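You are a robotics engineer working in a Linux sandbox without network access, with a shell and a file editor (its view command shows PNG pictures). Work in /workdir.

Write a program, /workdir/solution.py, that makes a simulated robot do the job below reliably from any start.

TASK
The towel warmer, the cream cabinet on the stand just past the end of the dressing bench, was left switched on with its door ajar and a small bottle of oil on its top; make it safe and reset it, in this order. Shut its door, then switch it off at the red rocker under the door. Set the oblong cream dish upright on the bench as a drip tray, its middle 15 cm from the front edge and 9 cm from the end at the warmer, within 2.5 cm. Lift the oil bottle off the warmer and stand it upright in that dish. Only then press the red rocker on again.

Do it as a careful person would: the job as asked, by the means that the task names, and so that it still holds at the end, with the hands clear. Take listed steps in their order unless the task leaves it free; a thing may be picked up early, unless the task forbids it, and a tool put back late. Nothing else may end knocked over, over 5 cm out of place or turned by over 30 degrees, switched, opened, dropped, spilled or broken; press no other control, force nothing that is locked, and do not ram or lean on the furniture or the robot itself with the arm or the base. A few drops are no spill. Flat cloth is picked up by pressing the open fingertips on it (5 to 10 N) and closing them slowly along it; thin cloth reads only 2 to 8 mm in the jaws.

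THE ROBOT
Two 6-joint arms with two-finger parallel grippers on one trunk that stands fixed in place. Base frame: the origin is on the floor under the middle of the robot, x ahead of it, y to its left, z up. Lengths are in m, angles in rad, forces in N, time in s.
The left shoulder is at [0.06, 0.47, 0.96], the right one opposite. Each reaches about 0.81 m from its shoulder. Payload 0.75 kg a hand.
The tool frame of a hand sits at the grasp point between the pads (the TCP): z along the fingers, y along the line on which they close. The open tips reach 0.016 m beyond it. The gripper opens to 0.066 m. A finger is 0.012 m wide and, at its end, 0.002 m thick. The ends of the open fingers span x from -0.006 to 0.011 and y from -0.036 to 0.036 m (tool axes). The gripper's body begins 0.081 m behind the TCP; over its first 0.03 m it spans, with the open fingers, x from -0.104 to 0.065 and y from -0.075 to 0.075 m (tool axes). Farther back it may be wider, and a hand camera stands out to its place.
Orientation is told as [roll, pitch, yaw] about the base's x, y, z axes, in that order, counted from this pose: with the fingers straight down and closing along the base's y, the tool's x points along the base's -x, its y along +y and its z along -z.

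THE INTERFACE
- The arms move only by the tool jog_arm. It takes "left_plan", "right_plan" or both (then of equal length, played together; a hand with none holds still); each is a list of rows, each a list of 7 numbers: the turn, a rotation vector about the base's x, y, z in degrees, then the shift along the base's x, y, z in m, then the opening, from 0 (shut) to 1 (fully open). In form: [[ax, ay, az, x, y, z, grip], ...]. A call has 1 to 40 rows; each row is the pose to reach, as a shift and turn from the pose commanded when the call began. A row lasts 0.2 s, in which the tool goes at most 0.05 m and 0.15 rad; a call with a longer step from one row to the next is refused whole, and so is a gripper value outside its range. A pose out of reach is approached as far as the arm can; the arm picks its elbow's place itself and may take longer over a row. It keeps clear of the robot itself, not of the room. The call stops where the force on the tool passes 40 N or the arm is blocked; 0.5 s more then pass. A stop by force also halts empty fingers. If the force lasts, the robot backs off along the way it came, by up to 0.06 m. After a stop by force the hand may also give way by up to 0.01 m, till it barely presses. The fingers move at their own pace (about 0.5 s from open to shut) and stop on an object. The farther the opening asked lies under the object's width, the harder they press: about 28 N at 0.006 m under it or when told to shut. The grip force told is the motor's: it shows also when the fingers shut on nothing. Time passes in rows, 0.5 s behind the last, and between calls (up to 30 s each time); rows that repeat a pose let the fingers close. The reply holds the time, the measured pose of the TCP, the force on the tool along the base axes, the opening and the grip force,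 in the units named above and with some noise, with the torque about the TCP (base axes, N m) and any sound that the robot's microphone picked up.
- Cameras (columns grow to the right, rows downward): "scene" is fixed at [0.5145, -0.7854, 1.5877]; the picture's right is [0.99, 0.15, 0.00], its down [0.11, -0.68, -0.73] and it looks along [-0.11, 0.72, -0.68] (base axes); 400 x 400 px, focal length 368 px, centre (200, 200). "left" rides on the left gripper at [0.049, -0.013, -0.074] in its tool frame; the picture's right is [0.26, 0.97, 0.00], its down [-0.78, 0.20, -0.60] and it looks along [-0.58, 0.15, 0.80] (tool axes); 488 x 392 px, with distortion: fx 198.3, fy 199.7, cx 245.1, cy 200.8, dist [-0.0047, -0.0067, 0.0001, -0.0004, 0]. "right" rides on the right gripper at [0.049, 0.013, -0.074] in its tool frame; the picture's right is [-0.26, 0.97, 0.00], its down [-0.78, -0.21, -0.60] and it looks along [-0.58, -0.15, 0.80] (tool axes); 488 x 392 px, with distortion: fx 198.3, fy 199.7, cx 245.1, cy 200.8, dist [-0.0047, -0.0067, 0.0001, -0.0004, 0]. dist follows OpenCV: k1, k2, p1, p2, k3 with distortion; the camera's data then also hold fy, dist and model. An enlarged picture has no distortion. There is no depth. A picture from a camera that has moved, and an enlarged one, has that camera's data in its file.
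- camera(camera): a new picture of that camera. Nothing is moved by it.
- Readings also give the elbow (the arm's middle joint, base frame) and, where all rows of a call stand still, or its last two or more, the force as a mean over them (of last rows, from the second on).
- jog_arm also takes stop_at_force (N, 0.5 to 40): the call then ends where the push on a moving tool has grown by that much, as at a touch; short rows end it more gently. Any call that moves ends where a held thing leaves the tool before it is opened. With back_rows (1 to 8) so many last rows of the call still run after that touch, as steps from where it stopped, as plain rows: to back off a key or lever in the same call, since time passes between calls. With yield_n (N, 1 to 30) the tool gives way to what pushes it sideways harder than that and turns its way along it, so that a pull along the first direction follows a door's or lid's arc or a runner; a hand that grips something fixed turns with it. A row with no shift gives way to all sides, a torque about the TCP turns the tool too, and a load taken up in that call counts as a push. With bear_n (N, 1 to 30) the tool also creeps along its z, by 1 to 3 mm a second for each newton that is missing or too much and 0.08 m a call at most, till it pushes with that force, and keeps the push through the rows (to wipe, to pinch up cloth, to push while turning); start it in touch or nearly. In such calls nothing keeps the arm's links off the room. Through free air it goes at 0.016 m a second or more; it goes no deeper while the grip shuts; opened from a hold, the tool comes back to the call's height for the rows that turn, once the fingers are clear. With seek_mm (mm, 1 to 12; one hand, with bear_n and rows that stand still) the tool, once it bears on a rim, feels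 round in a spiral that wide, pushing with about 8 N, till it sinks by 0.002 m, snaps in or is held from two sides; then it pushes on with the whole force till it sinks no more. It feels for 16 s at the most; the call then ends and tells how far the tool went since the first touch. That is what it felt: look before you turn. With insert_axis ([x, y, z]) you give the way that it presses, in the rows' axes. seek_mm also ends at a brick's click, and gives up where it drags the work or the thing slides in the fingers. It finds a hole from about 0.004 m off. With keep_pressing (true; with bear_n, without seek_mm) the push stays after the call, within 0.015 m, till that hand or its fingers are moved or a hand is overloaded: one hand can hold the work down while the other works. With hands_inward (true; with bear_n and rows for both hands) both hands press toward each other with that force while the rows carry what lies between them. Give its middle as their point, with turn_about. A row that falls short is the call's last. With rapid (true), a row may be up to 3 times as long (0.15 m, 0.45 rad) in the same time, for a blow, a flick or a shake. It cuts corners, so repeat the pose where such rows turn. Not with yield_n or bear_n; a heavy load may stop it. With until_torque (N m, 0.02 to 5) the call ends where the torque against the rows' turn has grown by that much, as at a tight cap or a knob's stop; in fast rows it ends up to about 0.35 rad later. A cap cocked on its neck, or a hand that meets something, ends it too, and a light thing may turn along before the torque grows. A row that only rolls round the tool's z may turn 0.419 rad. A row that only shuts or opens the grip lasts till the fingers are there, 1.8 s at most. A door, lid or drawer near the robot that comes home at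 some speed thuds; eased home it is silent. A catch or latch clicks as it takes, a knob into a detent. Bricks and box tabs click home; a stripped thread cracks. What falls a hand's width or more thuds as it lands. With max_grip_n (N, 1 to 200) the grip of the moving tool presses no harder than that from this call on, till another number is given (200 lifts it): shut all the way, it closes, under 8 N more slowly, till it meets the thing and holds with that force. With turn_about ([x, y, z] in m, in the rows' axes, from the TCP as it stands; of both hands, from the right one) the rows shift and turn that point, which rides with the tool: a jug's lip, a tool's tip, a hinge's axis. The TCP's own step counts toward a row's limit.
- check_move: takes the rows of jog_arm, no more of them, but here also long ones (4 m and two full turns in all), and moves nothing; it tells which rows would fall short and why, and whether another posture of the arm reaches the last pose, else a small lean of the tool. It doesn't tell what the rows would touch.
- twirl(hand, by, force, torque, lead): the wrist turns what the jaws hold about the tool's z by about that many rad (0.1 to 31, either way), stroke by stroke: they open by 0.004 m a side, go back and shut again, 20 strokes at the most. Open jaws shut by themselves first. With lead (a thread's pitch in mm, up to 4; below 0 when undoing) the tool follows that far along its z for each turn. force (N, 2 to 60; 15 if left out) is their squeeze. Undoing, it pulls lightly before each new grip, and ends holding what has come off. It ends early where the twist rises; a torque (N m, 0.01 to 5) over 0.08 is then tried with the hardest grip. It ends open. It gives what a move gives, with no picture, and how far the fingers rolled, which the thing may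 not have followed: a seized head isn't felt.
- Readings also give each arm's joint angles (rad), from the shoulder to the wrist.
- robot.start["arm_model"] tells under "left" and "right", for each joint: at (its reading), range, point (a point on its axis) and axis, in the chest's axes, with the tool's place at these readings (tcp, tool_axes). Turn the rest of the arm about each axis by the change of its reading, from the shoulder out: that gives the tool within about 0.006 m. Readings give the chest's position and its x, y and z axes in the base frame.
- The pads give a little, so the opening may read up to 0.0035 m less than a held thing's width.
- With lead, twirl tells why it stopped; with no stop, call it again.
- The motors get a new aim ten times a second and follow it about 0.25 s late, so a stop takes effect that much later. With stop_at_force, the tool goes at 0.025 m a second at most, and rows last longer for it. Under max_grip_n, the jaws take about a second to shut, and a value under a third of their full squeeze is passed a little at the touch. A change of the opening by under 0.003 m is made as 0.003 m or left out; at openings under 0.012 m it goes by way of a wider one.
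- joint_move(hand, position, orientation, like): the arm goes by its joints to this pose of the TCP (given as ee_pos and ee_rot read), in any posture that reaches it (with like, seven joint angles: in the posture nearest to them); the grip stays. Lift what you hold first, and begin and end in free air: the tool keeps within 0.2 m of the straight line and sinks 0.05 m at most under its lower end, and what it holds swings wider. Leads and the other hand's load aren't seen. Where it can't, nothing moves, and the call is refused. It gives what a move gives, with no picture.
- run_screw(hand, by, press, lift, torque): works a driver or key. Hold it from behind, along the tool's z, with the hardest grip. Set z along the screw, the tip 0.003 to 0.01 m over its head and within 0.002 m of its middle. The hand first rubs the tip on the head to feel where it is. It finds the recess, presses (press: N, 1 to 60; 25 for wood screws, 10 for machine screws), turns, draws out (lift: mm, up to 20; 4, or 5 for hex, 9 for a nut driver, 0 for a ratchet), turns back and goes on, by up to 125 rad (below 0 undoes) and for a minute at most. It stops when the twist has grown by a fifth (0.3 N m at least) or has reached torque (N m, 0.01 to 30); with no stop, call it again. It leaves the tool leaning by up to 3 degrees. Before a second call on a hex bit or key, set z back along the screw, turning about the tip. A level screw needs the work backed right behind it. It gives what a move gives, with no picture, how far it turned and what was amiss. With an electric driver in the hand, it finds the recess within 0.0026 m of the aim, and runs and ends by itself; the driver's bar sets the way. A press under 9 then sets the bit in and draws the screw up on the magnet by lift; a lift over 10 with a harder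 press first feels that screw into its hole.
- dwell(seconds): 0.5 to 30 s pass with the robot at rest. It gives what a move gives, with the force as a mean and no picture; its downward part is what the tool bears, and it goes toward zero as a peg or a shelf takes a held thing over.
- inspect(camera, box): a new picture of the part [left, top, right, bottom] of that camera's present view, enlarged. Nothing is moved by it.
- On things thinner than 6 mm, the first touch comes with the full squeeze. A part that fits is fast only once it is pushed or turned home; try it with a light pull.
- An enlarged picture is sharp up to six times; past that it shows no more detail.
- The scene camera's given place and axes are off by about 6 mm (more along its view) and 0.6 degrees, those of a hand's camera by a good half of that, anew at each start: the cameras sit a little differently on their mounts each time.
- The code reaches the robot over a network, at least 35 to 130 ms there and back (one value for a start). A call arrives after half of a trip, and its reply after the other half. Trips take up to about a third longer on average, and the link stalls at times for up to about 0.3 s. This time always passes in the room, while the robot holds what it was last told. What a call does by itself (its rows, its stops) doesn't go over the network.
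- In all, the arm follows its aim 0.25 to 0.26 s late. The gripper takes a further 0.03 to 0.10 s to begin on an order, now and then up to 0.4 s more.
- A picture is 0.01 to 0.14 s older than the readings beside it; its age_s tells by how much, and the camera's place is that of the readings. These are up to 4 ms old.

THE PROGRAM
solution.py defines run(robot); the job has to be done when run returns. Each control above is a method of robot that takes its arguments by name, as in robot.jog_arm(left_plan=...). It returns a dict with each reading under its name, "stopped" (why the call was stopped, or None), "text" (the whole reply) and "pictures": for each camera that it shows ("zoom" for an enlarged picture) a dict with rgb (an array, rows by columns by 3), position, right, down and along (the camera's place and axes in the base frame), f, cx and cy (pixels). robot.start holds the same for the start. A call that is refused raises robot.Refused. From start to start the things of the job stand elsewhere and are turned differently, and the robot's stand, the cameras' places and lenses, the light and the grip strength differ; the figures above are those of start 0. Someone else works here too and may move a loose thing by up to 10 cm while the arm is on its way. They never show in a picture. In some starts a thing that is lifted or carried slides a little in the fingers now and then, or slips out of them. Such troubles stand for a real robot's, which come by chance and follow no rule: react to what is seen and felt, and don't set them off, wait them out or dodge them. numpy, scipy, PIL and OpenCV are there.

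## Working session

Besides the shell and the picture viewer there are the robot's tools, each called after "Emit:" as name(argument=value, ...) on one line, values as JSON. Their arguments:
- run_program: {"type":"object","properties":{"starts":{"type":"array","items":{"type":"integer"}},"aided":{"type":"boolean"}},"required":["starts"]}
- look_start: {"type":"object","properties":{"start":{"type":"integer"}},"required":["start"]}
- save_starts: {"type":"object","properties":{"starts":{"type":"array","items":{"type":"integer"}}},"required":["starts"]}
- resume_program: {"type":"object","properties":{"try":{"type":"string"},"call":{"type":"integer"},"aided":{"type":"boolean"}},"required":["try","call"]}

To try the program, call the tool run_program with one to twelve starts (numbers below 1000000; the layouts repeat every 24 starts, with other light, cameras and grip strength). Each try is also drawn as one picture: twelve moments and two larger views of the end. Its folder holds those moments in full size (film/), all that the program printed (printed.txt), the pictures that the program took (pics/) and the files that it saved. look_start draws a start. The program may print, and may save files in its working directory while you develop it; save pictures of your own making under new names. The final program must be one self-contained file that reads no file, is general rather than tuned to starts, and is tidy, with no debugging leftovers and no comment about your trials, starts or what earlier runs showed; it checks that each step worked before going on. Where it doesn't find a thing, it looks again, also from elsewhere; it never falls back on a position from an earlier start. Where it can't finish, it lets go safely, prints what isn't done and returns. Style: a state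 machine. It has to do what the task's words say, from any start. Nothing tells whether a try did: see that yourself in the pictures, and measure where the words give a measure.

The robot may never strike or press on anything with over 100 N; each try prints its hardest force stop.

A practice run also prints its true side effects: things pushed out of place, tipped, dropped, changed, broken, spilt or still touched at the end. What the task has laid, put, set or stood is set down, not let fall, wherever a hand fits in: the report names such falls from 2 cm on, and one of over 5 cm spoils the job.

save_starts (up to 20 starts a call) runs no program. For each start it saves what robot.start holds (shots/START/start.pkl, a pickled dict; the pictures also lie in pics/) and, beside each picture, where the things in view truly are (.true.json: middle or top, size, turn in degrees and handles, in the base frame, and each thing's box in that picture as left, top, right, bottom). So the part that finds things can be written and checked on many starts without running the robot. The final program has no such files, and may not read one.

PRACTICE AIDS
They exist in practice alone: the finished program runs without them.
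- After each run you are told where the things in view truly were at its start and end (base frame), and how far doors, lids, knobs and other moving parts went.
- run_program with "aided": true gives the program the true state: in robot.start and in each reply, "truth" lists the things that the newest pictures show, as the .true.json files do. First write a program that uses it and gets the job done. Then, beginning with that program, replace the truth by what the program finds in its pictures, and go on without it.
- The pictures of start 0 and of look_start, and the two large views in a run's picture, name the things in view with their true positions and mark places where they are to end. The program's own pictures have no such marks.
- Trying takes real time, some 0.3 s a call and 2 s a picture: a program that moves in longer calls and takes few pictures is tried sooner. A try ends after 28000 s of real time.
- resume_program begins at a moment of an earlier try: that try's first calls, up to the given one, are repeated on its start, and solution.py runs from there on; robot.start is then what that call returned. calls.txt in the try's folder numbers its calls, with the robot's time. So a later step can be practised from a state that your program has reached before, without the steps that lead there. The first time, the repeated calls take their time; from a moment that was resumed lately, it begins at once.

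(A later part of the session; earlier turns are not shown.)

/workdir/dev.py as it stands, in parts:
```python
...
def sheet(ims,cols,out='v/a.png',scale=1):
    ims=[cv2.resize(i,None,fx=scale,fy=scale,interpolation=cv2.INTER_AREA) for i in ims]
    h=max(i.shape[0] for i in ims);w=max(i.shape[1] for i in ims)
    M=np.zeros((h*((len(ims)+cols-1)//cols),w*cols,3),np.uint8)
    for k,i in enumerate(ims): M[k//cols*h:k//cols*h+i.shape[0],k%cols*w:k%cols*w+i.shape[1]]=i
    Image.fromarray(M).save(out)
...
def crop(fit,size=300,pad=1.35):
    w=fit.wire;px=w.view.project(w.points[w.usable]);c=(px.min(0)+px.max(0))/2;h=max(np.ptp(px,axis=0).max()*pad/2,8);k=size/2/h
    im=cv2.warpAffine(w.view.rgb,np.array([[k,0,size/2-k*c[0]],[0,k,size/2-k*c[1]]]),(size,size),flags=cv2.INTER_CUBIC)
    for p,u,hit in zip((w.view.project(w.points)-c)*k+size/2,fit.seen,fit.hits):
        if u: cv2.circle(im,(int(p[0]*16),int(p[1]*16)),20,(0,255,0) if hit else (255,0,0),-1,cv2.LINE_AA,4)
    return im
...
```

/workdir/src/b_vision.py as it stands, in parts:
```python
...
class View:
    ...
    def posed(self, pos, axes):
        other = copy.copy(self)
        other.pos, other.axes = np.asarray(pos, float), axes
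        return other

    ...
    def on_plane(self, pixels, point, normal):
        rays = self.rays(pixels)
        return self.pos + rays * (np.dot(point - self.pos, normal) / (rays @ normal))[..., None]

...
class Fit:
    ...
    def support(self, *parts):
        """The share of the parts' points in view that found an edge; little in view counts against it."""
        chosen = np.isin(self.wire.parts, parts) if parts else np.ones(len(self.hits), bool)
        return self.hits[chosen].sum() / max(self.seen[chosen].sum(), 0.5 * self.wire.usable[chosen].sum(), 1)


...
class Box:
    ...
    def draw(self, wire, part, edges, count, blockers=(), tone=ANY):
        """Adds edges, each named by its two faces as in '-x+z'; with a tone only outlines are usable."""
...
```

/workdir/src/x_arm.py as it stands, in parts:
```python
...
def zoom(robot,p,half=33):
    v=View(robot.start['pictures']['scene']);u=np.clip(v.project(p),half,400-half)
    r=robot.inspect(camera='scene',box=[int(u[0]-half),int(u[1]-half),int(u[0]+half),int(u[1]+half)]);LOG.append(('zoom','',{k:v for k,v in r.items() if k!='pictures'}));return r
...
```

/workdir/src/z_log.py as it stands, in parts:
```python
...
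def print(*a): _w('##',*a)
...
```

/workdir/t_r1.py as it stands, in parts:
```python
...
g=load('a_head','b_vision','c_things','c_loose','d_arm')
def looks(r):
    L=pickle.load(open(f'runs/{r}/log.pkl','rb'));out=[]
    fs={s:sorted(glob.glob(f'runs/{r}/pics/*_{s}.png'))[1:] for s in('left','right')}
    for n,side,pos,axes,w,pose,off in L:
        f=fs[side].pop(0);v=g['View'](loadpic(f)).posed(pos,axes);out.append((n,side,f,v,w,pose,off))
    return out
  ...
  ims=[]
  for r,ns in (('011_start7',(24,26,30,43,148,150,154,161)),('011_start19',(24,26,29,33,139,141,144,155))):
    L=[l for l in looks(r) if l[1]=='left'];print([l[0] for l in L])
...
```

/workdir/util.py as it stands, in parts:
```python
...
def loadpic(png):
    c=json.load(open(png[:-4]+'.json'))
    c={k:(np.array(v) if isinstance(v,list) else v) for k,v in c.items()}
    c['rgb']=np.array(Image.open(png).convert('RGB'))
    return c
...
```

View /workdir/v/a.png

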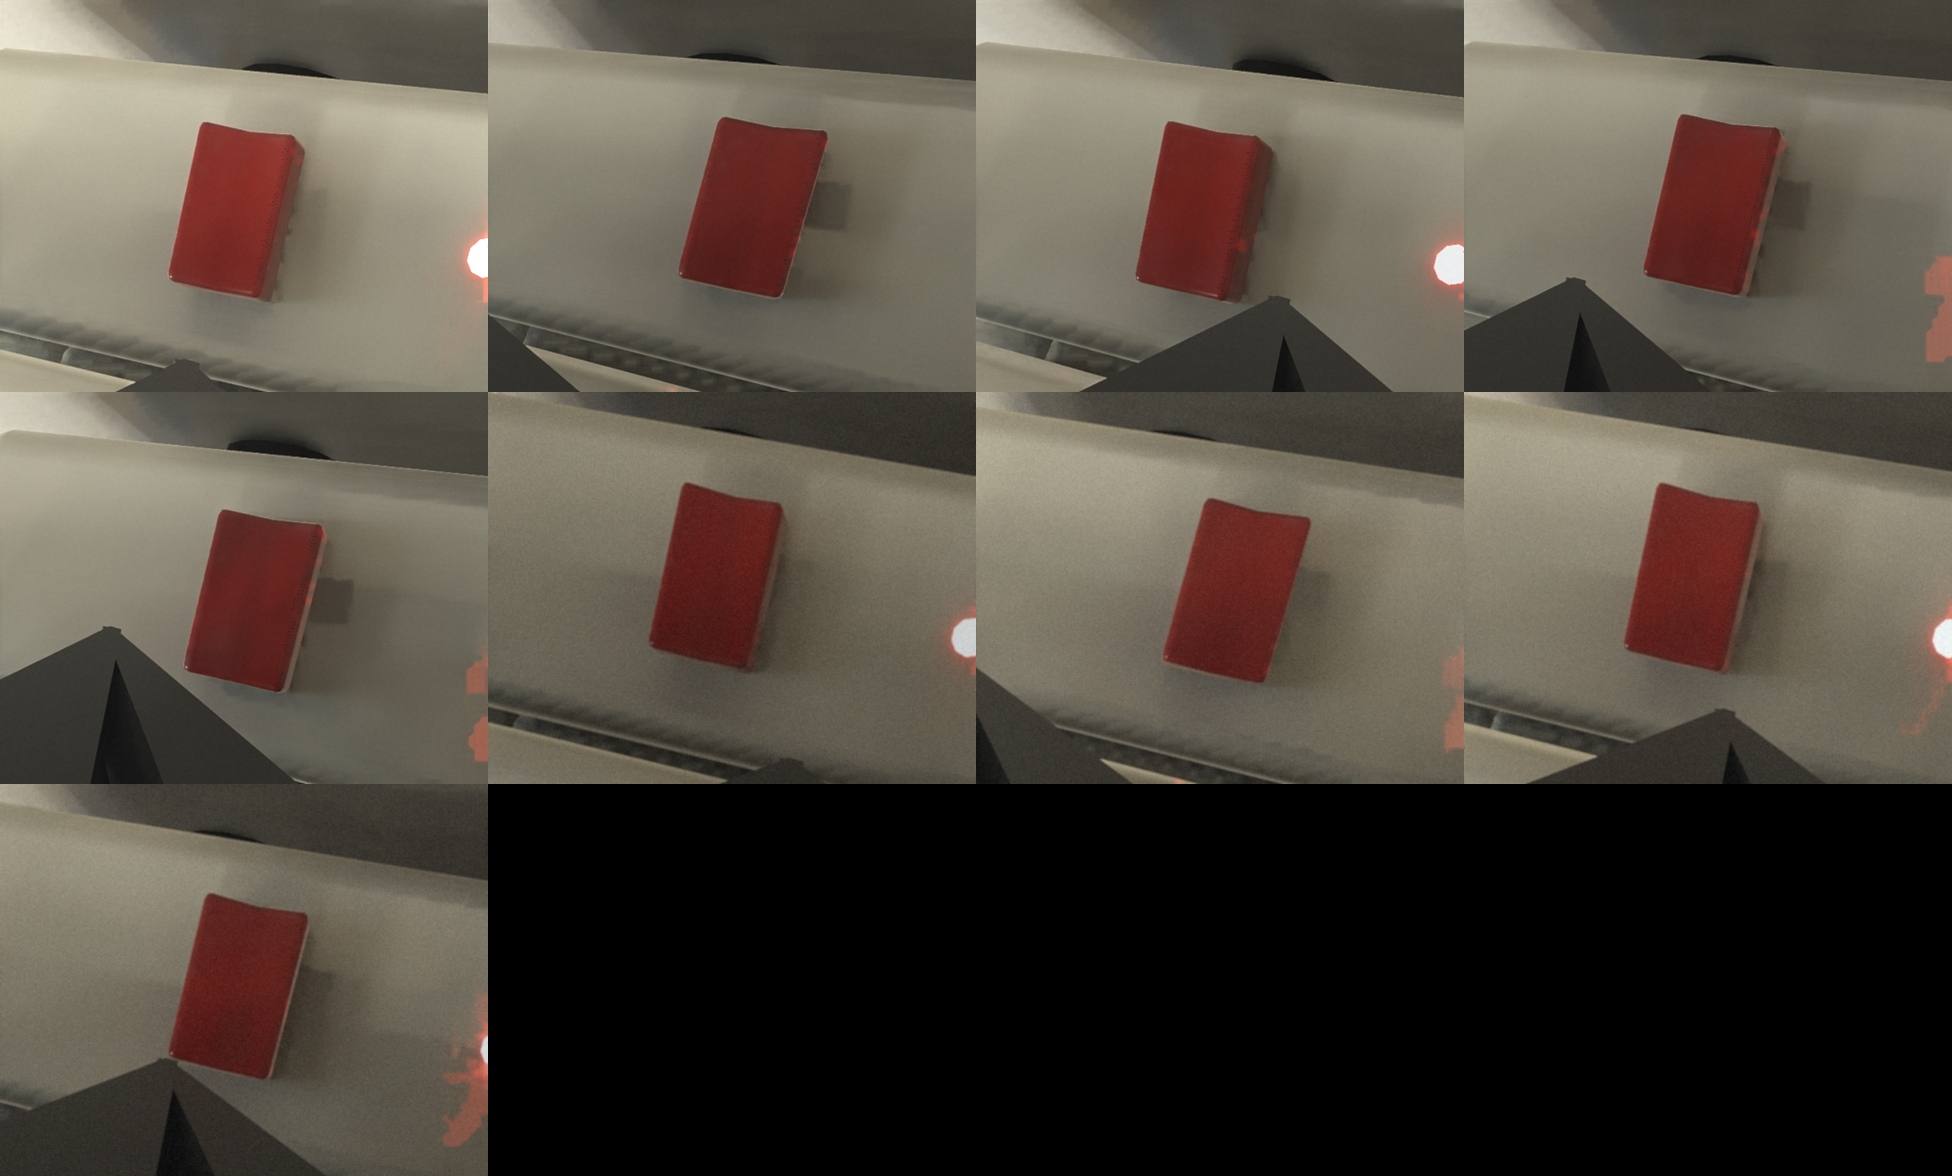

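```bash
cd /workdir && cat > t_r4.py <<'E'
from t_r1 import *
ims=[]
for r,ns in (('011_start7',(90,92,94,97)),('011_start19',(51,54,57,59)),('011_start2',(57,61,64,67))):
    for n,side,f,v,w,(p,A),off in looks(r):
        if n in ns:
            im=v.rgb.copy();cv2.putText(im,f'{r[-2:]} {n}',(5,20),0,.7,(0,0,255),2);ims.append(im)
sheet(ims,4)
E
python3 t_r4.py
```

```text
(no output)
```

View /workdir/v/a.png

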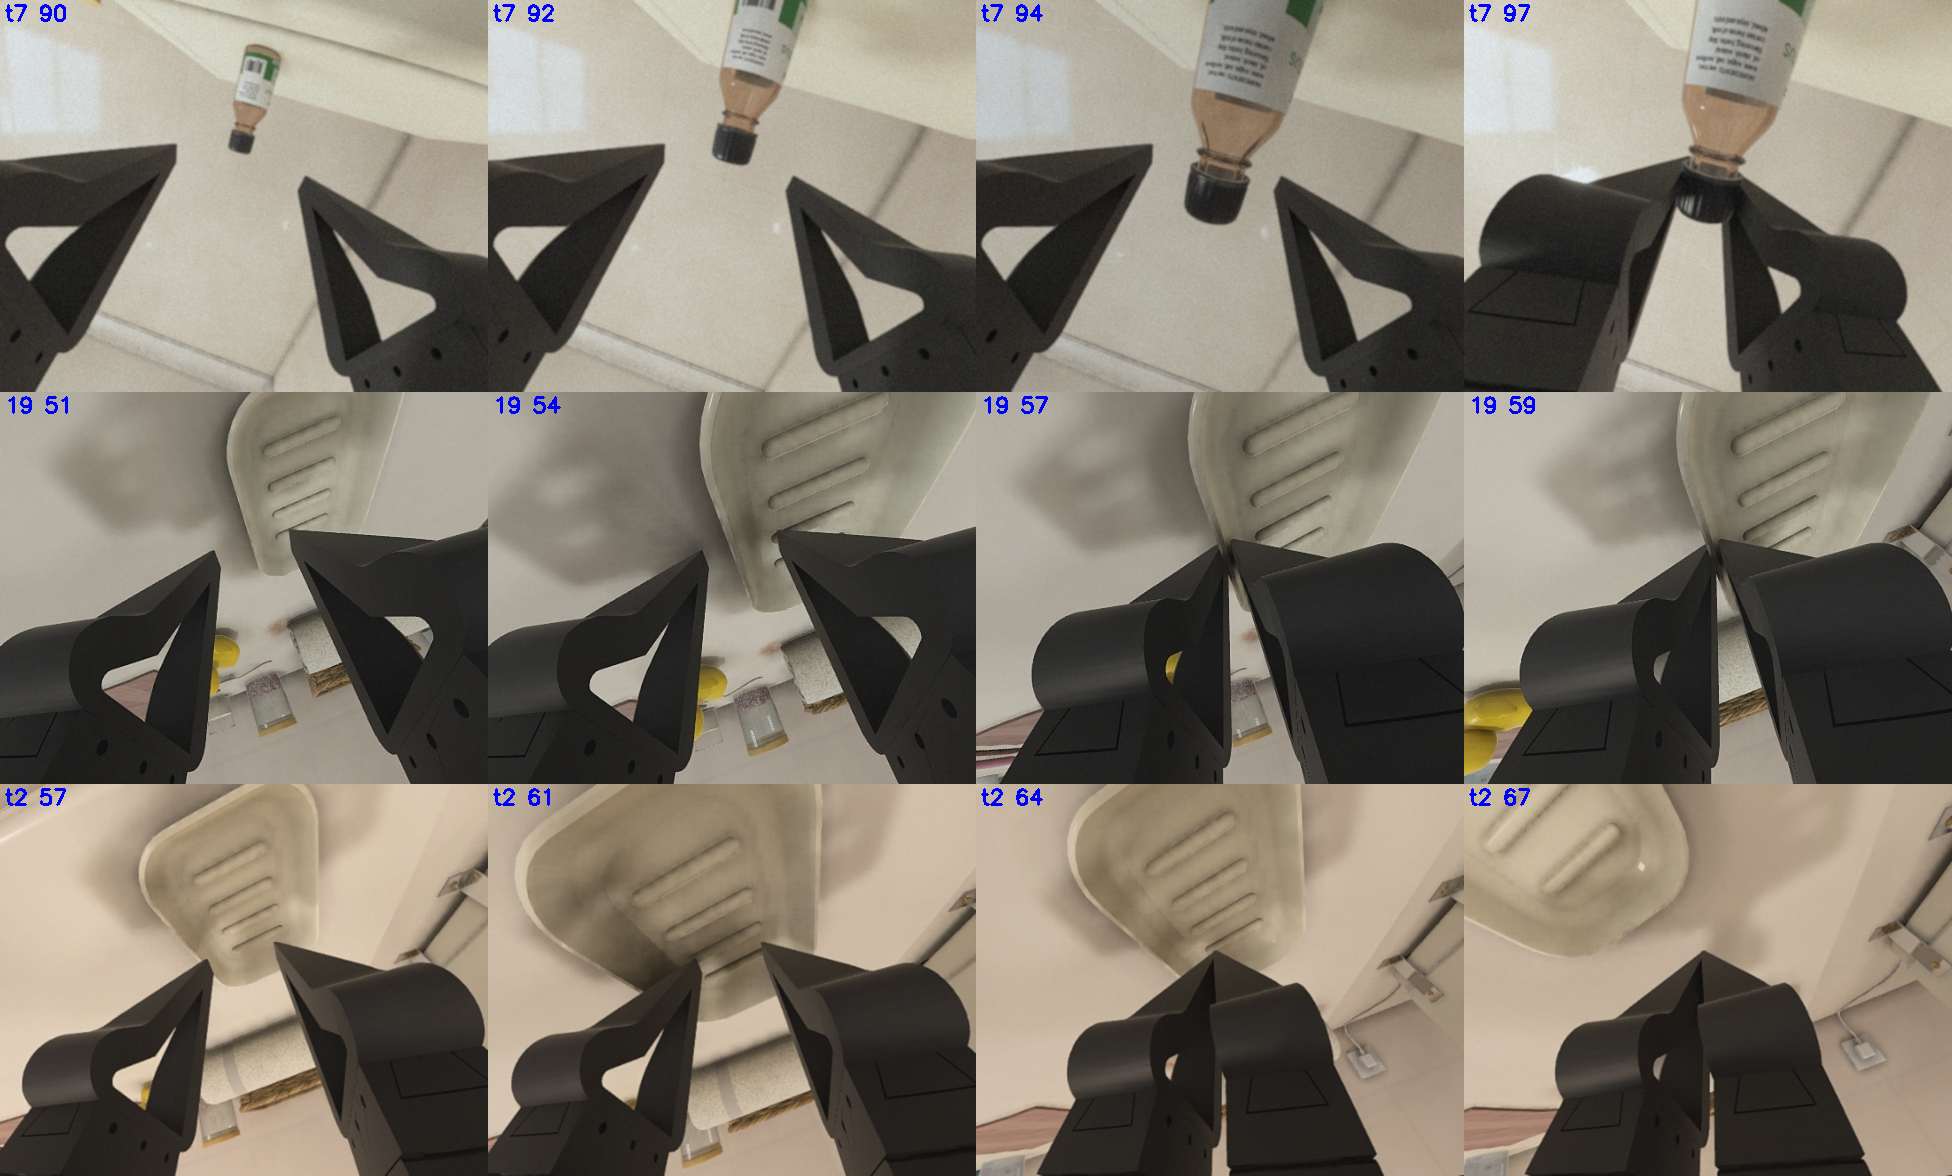

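```bash
cd /workdir && awk '/truth/{t=$0} /^\[(8[6-9]|9[0-9])\]|## bottle/{print substr($0,1,110); if(t!=o)print "      " t; o=t}' runs/011_start7/log.txt; echo; awk '/truth/{t=$0} /^\[(5[0-9]|6[0-2])\]/{print substr($0,1,110); if(t!=o)print "      " t; o=t}' runs/011_start2/log.txt
cat > t_r5.py <<'E'
from t_r1 import *
import time
L={l[0]:l for l in looks('011_start7')}
ims=[]
for n in (90,92,94):
    v=L[n][3];v.masked=g['finger_mask'](v.posed((v.pos-L[n][5][0])@L[n][5][1],L[n][5][1].T@v.axes),L[n][4])
    t=time.time();b=g['find_bottle'](v,np.array([.58,.34,1.14]),.03);print(n,b and (b.pos,b.support),time.time()-t)
    if b: ims.append(crop(b.fit,500))
sheet(ims,3)
E
python3 t_r5.py
```

```text
[87] t=82.1 l travel p=[0.382  0.4078 1.2175] err=[-1.3 -1.2 -2.5] rot=0.7 w=0.0 F=[-7.5, -0.8, -10.5] 
         truth [('r switch', [0.528, 0.28, 0.834], 7.0), ('oap dish', [0.539, -0.029, 0.862], 0), ('r bottle', [0.58, 0.34, 1.18], 0)]
[88] t=84.1 l grip p=[0.3821 0.4077 1.2183]  w=0.066 F=[-0.8, 2.0, -2.0] 
[89] t=85.2 l travel p=[0.4731 0.3718 1.224 ] err=[-0.8  0.9 -0.3] rot=0.4 w=0.066 F=[-9.8, 3.5, -7.2] 
[90] look left off=[-0.5  0.   0.   2.2  0.   0.2]
## bottle [ 0.0221 -0.0026  0.0057] 1.0
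[91] t=87.8 l glide p=[0.5514 0.353  1.2312] err=[ 0.7 -2.   0.4] rot=0.6 w=0.066 F=[-14.4, 1.2, -9.7] 
[92] look left off=[-0.5  0.   0.   2.2  0.   0.2]
## bottle [-0.0051  0.0017 -0.0007] 0.5609756097560976
[93] t=89.4 l glide p=[0.5924 0.3449 1.2182] err=[-0.7 -0.6 -0.7] rot=0.4 w=0.066 F=[-14.8, 1.1, -6.2] 
[94] look left off=[-0.5  0.   0.   2.2  0.   0.2]
## bottle [-0.0113  0.0012 -0.0024] 0.9444444444444444
[95] t=92.2 l grip p=[0.5938 0.3457 1.2206]  w=0.0175 F=[-10.8, 2.5, 0.4] 
         truth [('r switch', [0.528, 0.28, 0.834], 7.0), ('oap dish', [0.539, -0.029, 0.862], 0), ('r bottle', [0.581, 0.341, 1.181], 2)]
[96] t=93.8 l glide p=[0.5948 0.3481 1.2399] err=[ 1.   2.4 -0.7] rot=0.7 w=0.0175 F=[-16.2, 2.7, -11.1] 
         truth [('r switch', [0.528, 0.28, 0.834], 7.0), ('oap dish', [0.539, -0.029, 0.862], 0), ('r bottle', [0.582, 0.342, 1.199], 2)]
[97] look left off=[-0.5  0.   0.   2.2  0.   0.2]
[98] t=98.3 l glide p=[0.417  0.144  1.2392] err=[ 0.4  1.4 -1.3] rot=0.6 w=0.0175 F=[10.1, -7.7, 3.0] 
         truth [('r switch', [0.528, 0.28, 0.834], 7.0), ('oap dish', [0.539, -0.029, 0.862], 0), ('r bottle', [0.405, 0.146, 1.198], 2)]
[99] t=103.3 l glide p=[0.4167 0.1415 0.9118] err=[ 0.1 -1.1  1.3] rot=0.5 w=0.0175 F=[2.0, -2.1, 6.6] 
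         truth [('r switch', [0.528, 0.28, 0.834], 7.0), ('oap dish', [0.539, -0.029, 0.862], 0), ('r bottle', [0.403, 0.144, 0.871], 2)]
## bottle [ 0.0077 -0.0055  0.0039] 0.9791666666666666
         truth [('r switch', [0.528, 0.28, 0.834], 7.0), ('oap dish', [0.539, -0.029, 0.862], 0), ('r bottle', [0.455, 0.113, 0.84], 0)]
## bottle [-0.0001 -0.0006  0.0016] 0.875
## bottle [ 0.0004  0.0012 -0.0008] 0.875

[50] t=40.6 r travel p=[ 0.3493 -0.4698  1.0974] err=[-0.7  0.1 -2.6] rot=0.9 w=0.066 F=[13.7, -1.1, 7.6] 
         truth [('r switch', [0.578, 0.13, 0.834], -7.0), ('oap dish', [0.537, -0.203, 0.862], 0), ('r bottle', [0.63, 0.19, 1.18], 0)]
[51] t=42.1 r travel p=[ 0.4754 -0.2363  0.9767] err=[-0.4  0.8  0.9] rot=0.3 w=0.066 F=[-12.6, -7.9, -0.6] 
[52] look right off=[ 0.4 -0.  -0.  -1.6 -0.  -1.9]
[54] look right off=[ 0.4 -0.  -0.  -1.6 -0.  -1.9]
[55] t=47.5 r grip p=[ 0.4758 -0.2332  0.9767]  w=0.036 F=[-9.4, -6.2, -0.3] 
[56] t=49.4 r glide p=[ 0.5216 -0.2599  0.9181] err=[ 1.1 -2.2 -1.5] rot=0.1 w=0.036 F=[-16.0, -7.4, -2.2] 
         truth [('r switch', [0.578, 0.13, 0.834], -7.0), ('oap dish', [0.53, -0.238, 0.862], 0), ('r bottle', [0.63, 0.19, 1.18], 0)]
[57] look right off=[ 0.4 -0.  -0.  -1.6 -0.  -1.9]
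         truth [('r switch', [0.578, 0.13, 0.834], -7.0), ('oap dish', [0.527, -0.247, 0.862], 0), ('r bottle', [0.63, 0.19, 1.18], 0)]
[58] t=50.9 r glide p=[ 0.5245 -0.2899  0.8964] err=[-0.2  0.8 -1.6] rot=0.5 w=0.036 F=[3.1, 1.3, 6.5] 
         truth [('r switch', [0.578, 0.13, 0.834], -7.0), ('oap dish', [0.521, -0.279, 0.862], 0), ('r bottle', [0.63, 0.19, 1.18], 0)]
[59] t=52.3 r glide p=[ 0.5345 -0.2826  0.8815] err=[0.9 2.6 6.1] rot=1.0 w=0.036 F=[-16.1, -5.9, 5.8] 
         truth [('r switch', [0.578, 0.13, 0.834], -7.0), ('oap dish', [0.523, -0.278, 0.862], 0), ('r bottle', [0.63, 0.19, 1.18], 0)]
[60] t=53.2 r glide p=[ 0.5352 -0.2828  0.8813] err=[1.6 2.4 6. ] rot=1.0 w=0.0354 F=[7.4, 4.4, 17.4] 
[61] look right off=[ 0.4 -0.  -0.  -1.6 -0.  -1.9]
[62] t=55.2 r grip p=[ 0.5348 -0.2877  0.8772]  w=0.0 F=[4.4, -0.2, 11.1] 
         truth [('r switch', [0.578, 0.13, 0.834], -7.0), ('oap dish', [0.523, -0.268, 0.862], 0), ('r bottle', [0.63, 0.19, 1.18], 0)]
90 (array([0.599 , 0.3436, 1.1433]), np.float64(1.0)) 0.1510004997253418
92 (array([0.5837, 0.3464, 1.14  ]), np.float64(0.9736842105263158)) 0.16133785247802734
94 (array([0.583 , 0.3464, 1.1399]), np.float64(0.9444444444444444)) 0.17098617553710938
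```

```bash
cd /workdir && cat > t_r6.py <<'E'
from t_r1 import *
RED=g['unit']([0.5,1.0,0.0])
def fit_rocker(view,face,yaw=0):
    def model(p):
        return g['Box']((0,-0.007,p[2]-0.011),(0.005,0.007,p[2]+0.011),0.0,(p[0],p[1],yaw)).draw(g['Wire'](view),'rocker','-x-y -x+z +x+z -x-z',12,tone=RED)
    return g['Fit'](model,face,[.02]*3,(24,16,10,6,4,3),0.05)
ims=[]
for r,y in (('012_start19',.165),('012_start7',.29)):
    zs=sorted(glob.glob(f'runs/{r}/pics/*zoom.png'))[8:]
    L=looks(r)[-len(zs):]
    for z,(n,side,f,v,w,(p,A),off) in zip(zs,L):
        zv=g['View'](loadpic(z)).posed(v.pos,v.axes)
        guess=np.array([.525,y,.834])
        px=g['find_rocker'](zv,guess,.04);st=zv.on_plane(px,guess,np.array([1.,0,0]))
        f=fit_rocker(zv,st);print(n,f.values,round(f.support(),2),'tcp',p,'cam',v.pos);ims.append(crop(f,330))
sheet(ims,5)
E
python3 t_r6.py
```

```text
27 [0.5276 0.1664 0.835 ] 0.92 tcp [0.4638 0.2    0.8733] cam [0.3879 0.2397 0.8583]
30 [0.5263 0.1683 0.8346] 0.92 tcp [0.4802 0.1494 0.8676] cam [0.4066 0.1928 0.853 ]
33 [0.525  0.1679 0.8356] 0.92 tcp [0.4929 0.1998 0.8605] cam [0.4156 0.237  0.8471]
36 [0.5257 0.168  0.8351] 0.92 tcp [0.4933 0.1698 0.8641] cam [0.4181 0.2102 0.8501]
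39 [0.525  0.1683 0.8352] 0.92 tcp [0.5003 0.164  0.8577] cam [0.425  0.2041 0.844 ]
27 [0.5387 0.2896 0.8337] 0.86 tcp [0.4752 0.3226 0.8724] cam [0.3879 0.3423 0.8626]
30 [0.537  0.291  0.8344] 0.92 tcp [0.4901 0.2718 0.8671] cam [0.4045 0.2982 0.8571]
33 [0.5367 0.2903 0.8339] 0.89 tcp [0.5018 0.3098 0.8652] cam [0.4147 0.3311 0.8545]
36 [0.5355 0.2908 0.8345] 0.92 tcp [0.5062 0.2935 0.8623] cam [0.4186 0.3165 0.8518]
```

View /workdir/v/a.png

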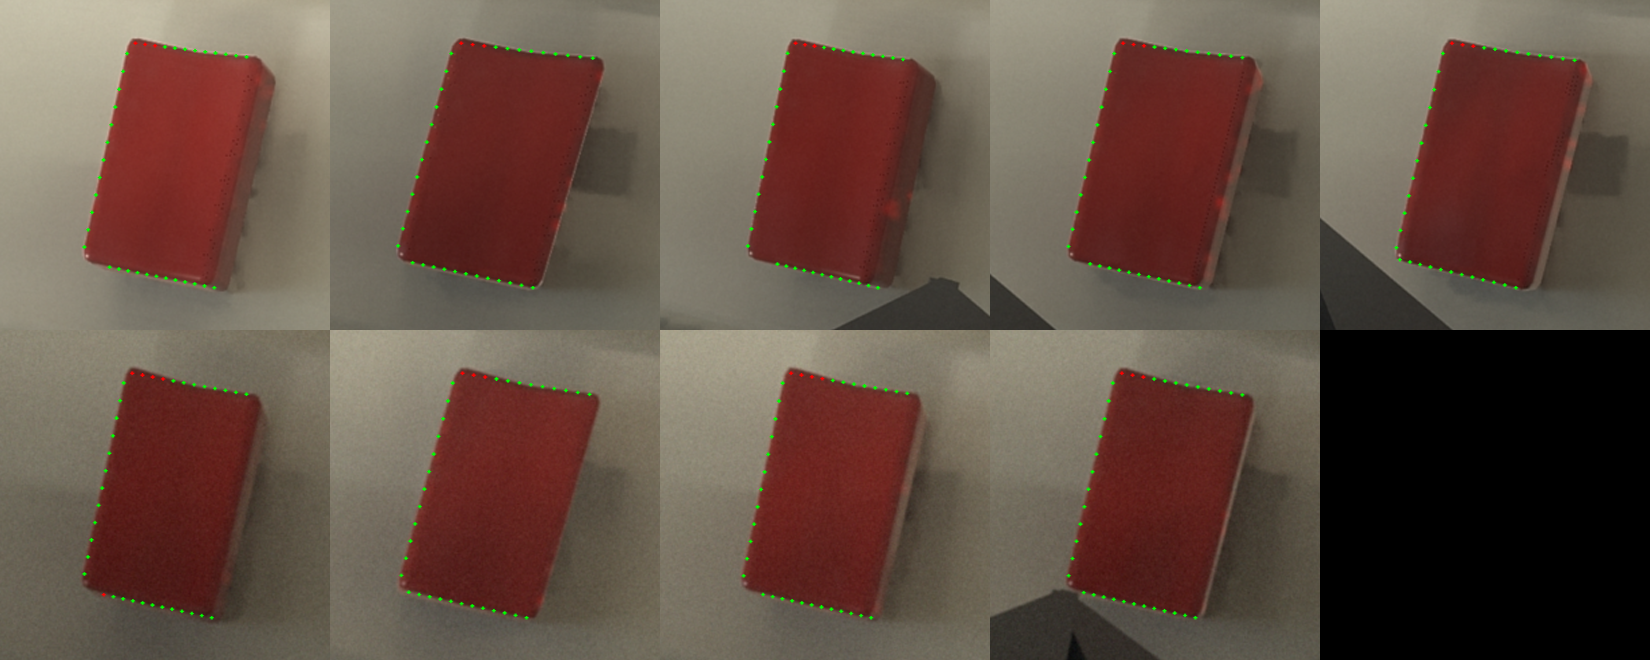

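```bash
cd /workdir && cat > t_r7.py <<'E'
from t_r1 import *
ims=[]
for r in ('011_start19','011_start7'):
    L=[l for l in looks(r) if l[1]=='right'][-6:]
    for n,side,f,v,w,(p,A),off in L[0:1]+L[3:]:
        im=v.rgb.copy();cv2.putText(im,f'{r[-2:]} {n}',(5,20),0,.7,(0,0,255),2);ims.append(im)
sheet(ims,4)
E
python3 t_r7.py
```

```text
(no output)
```

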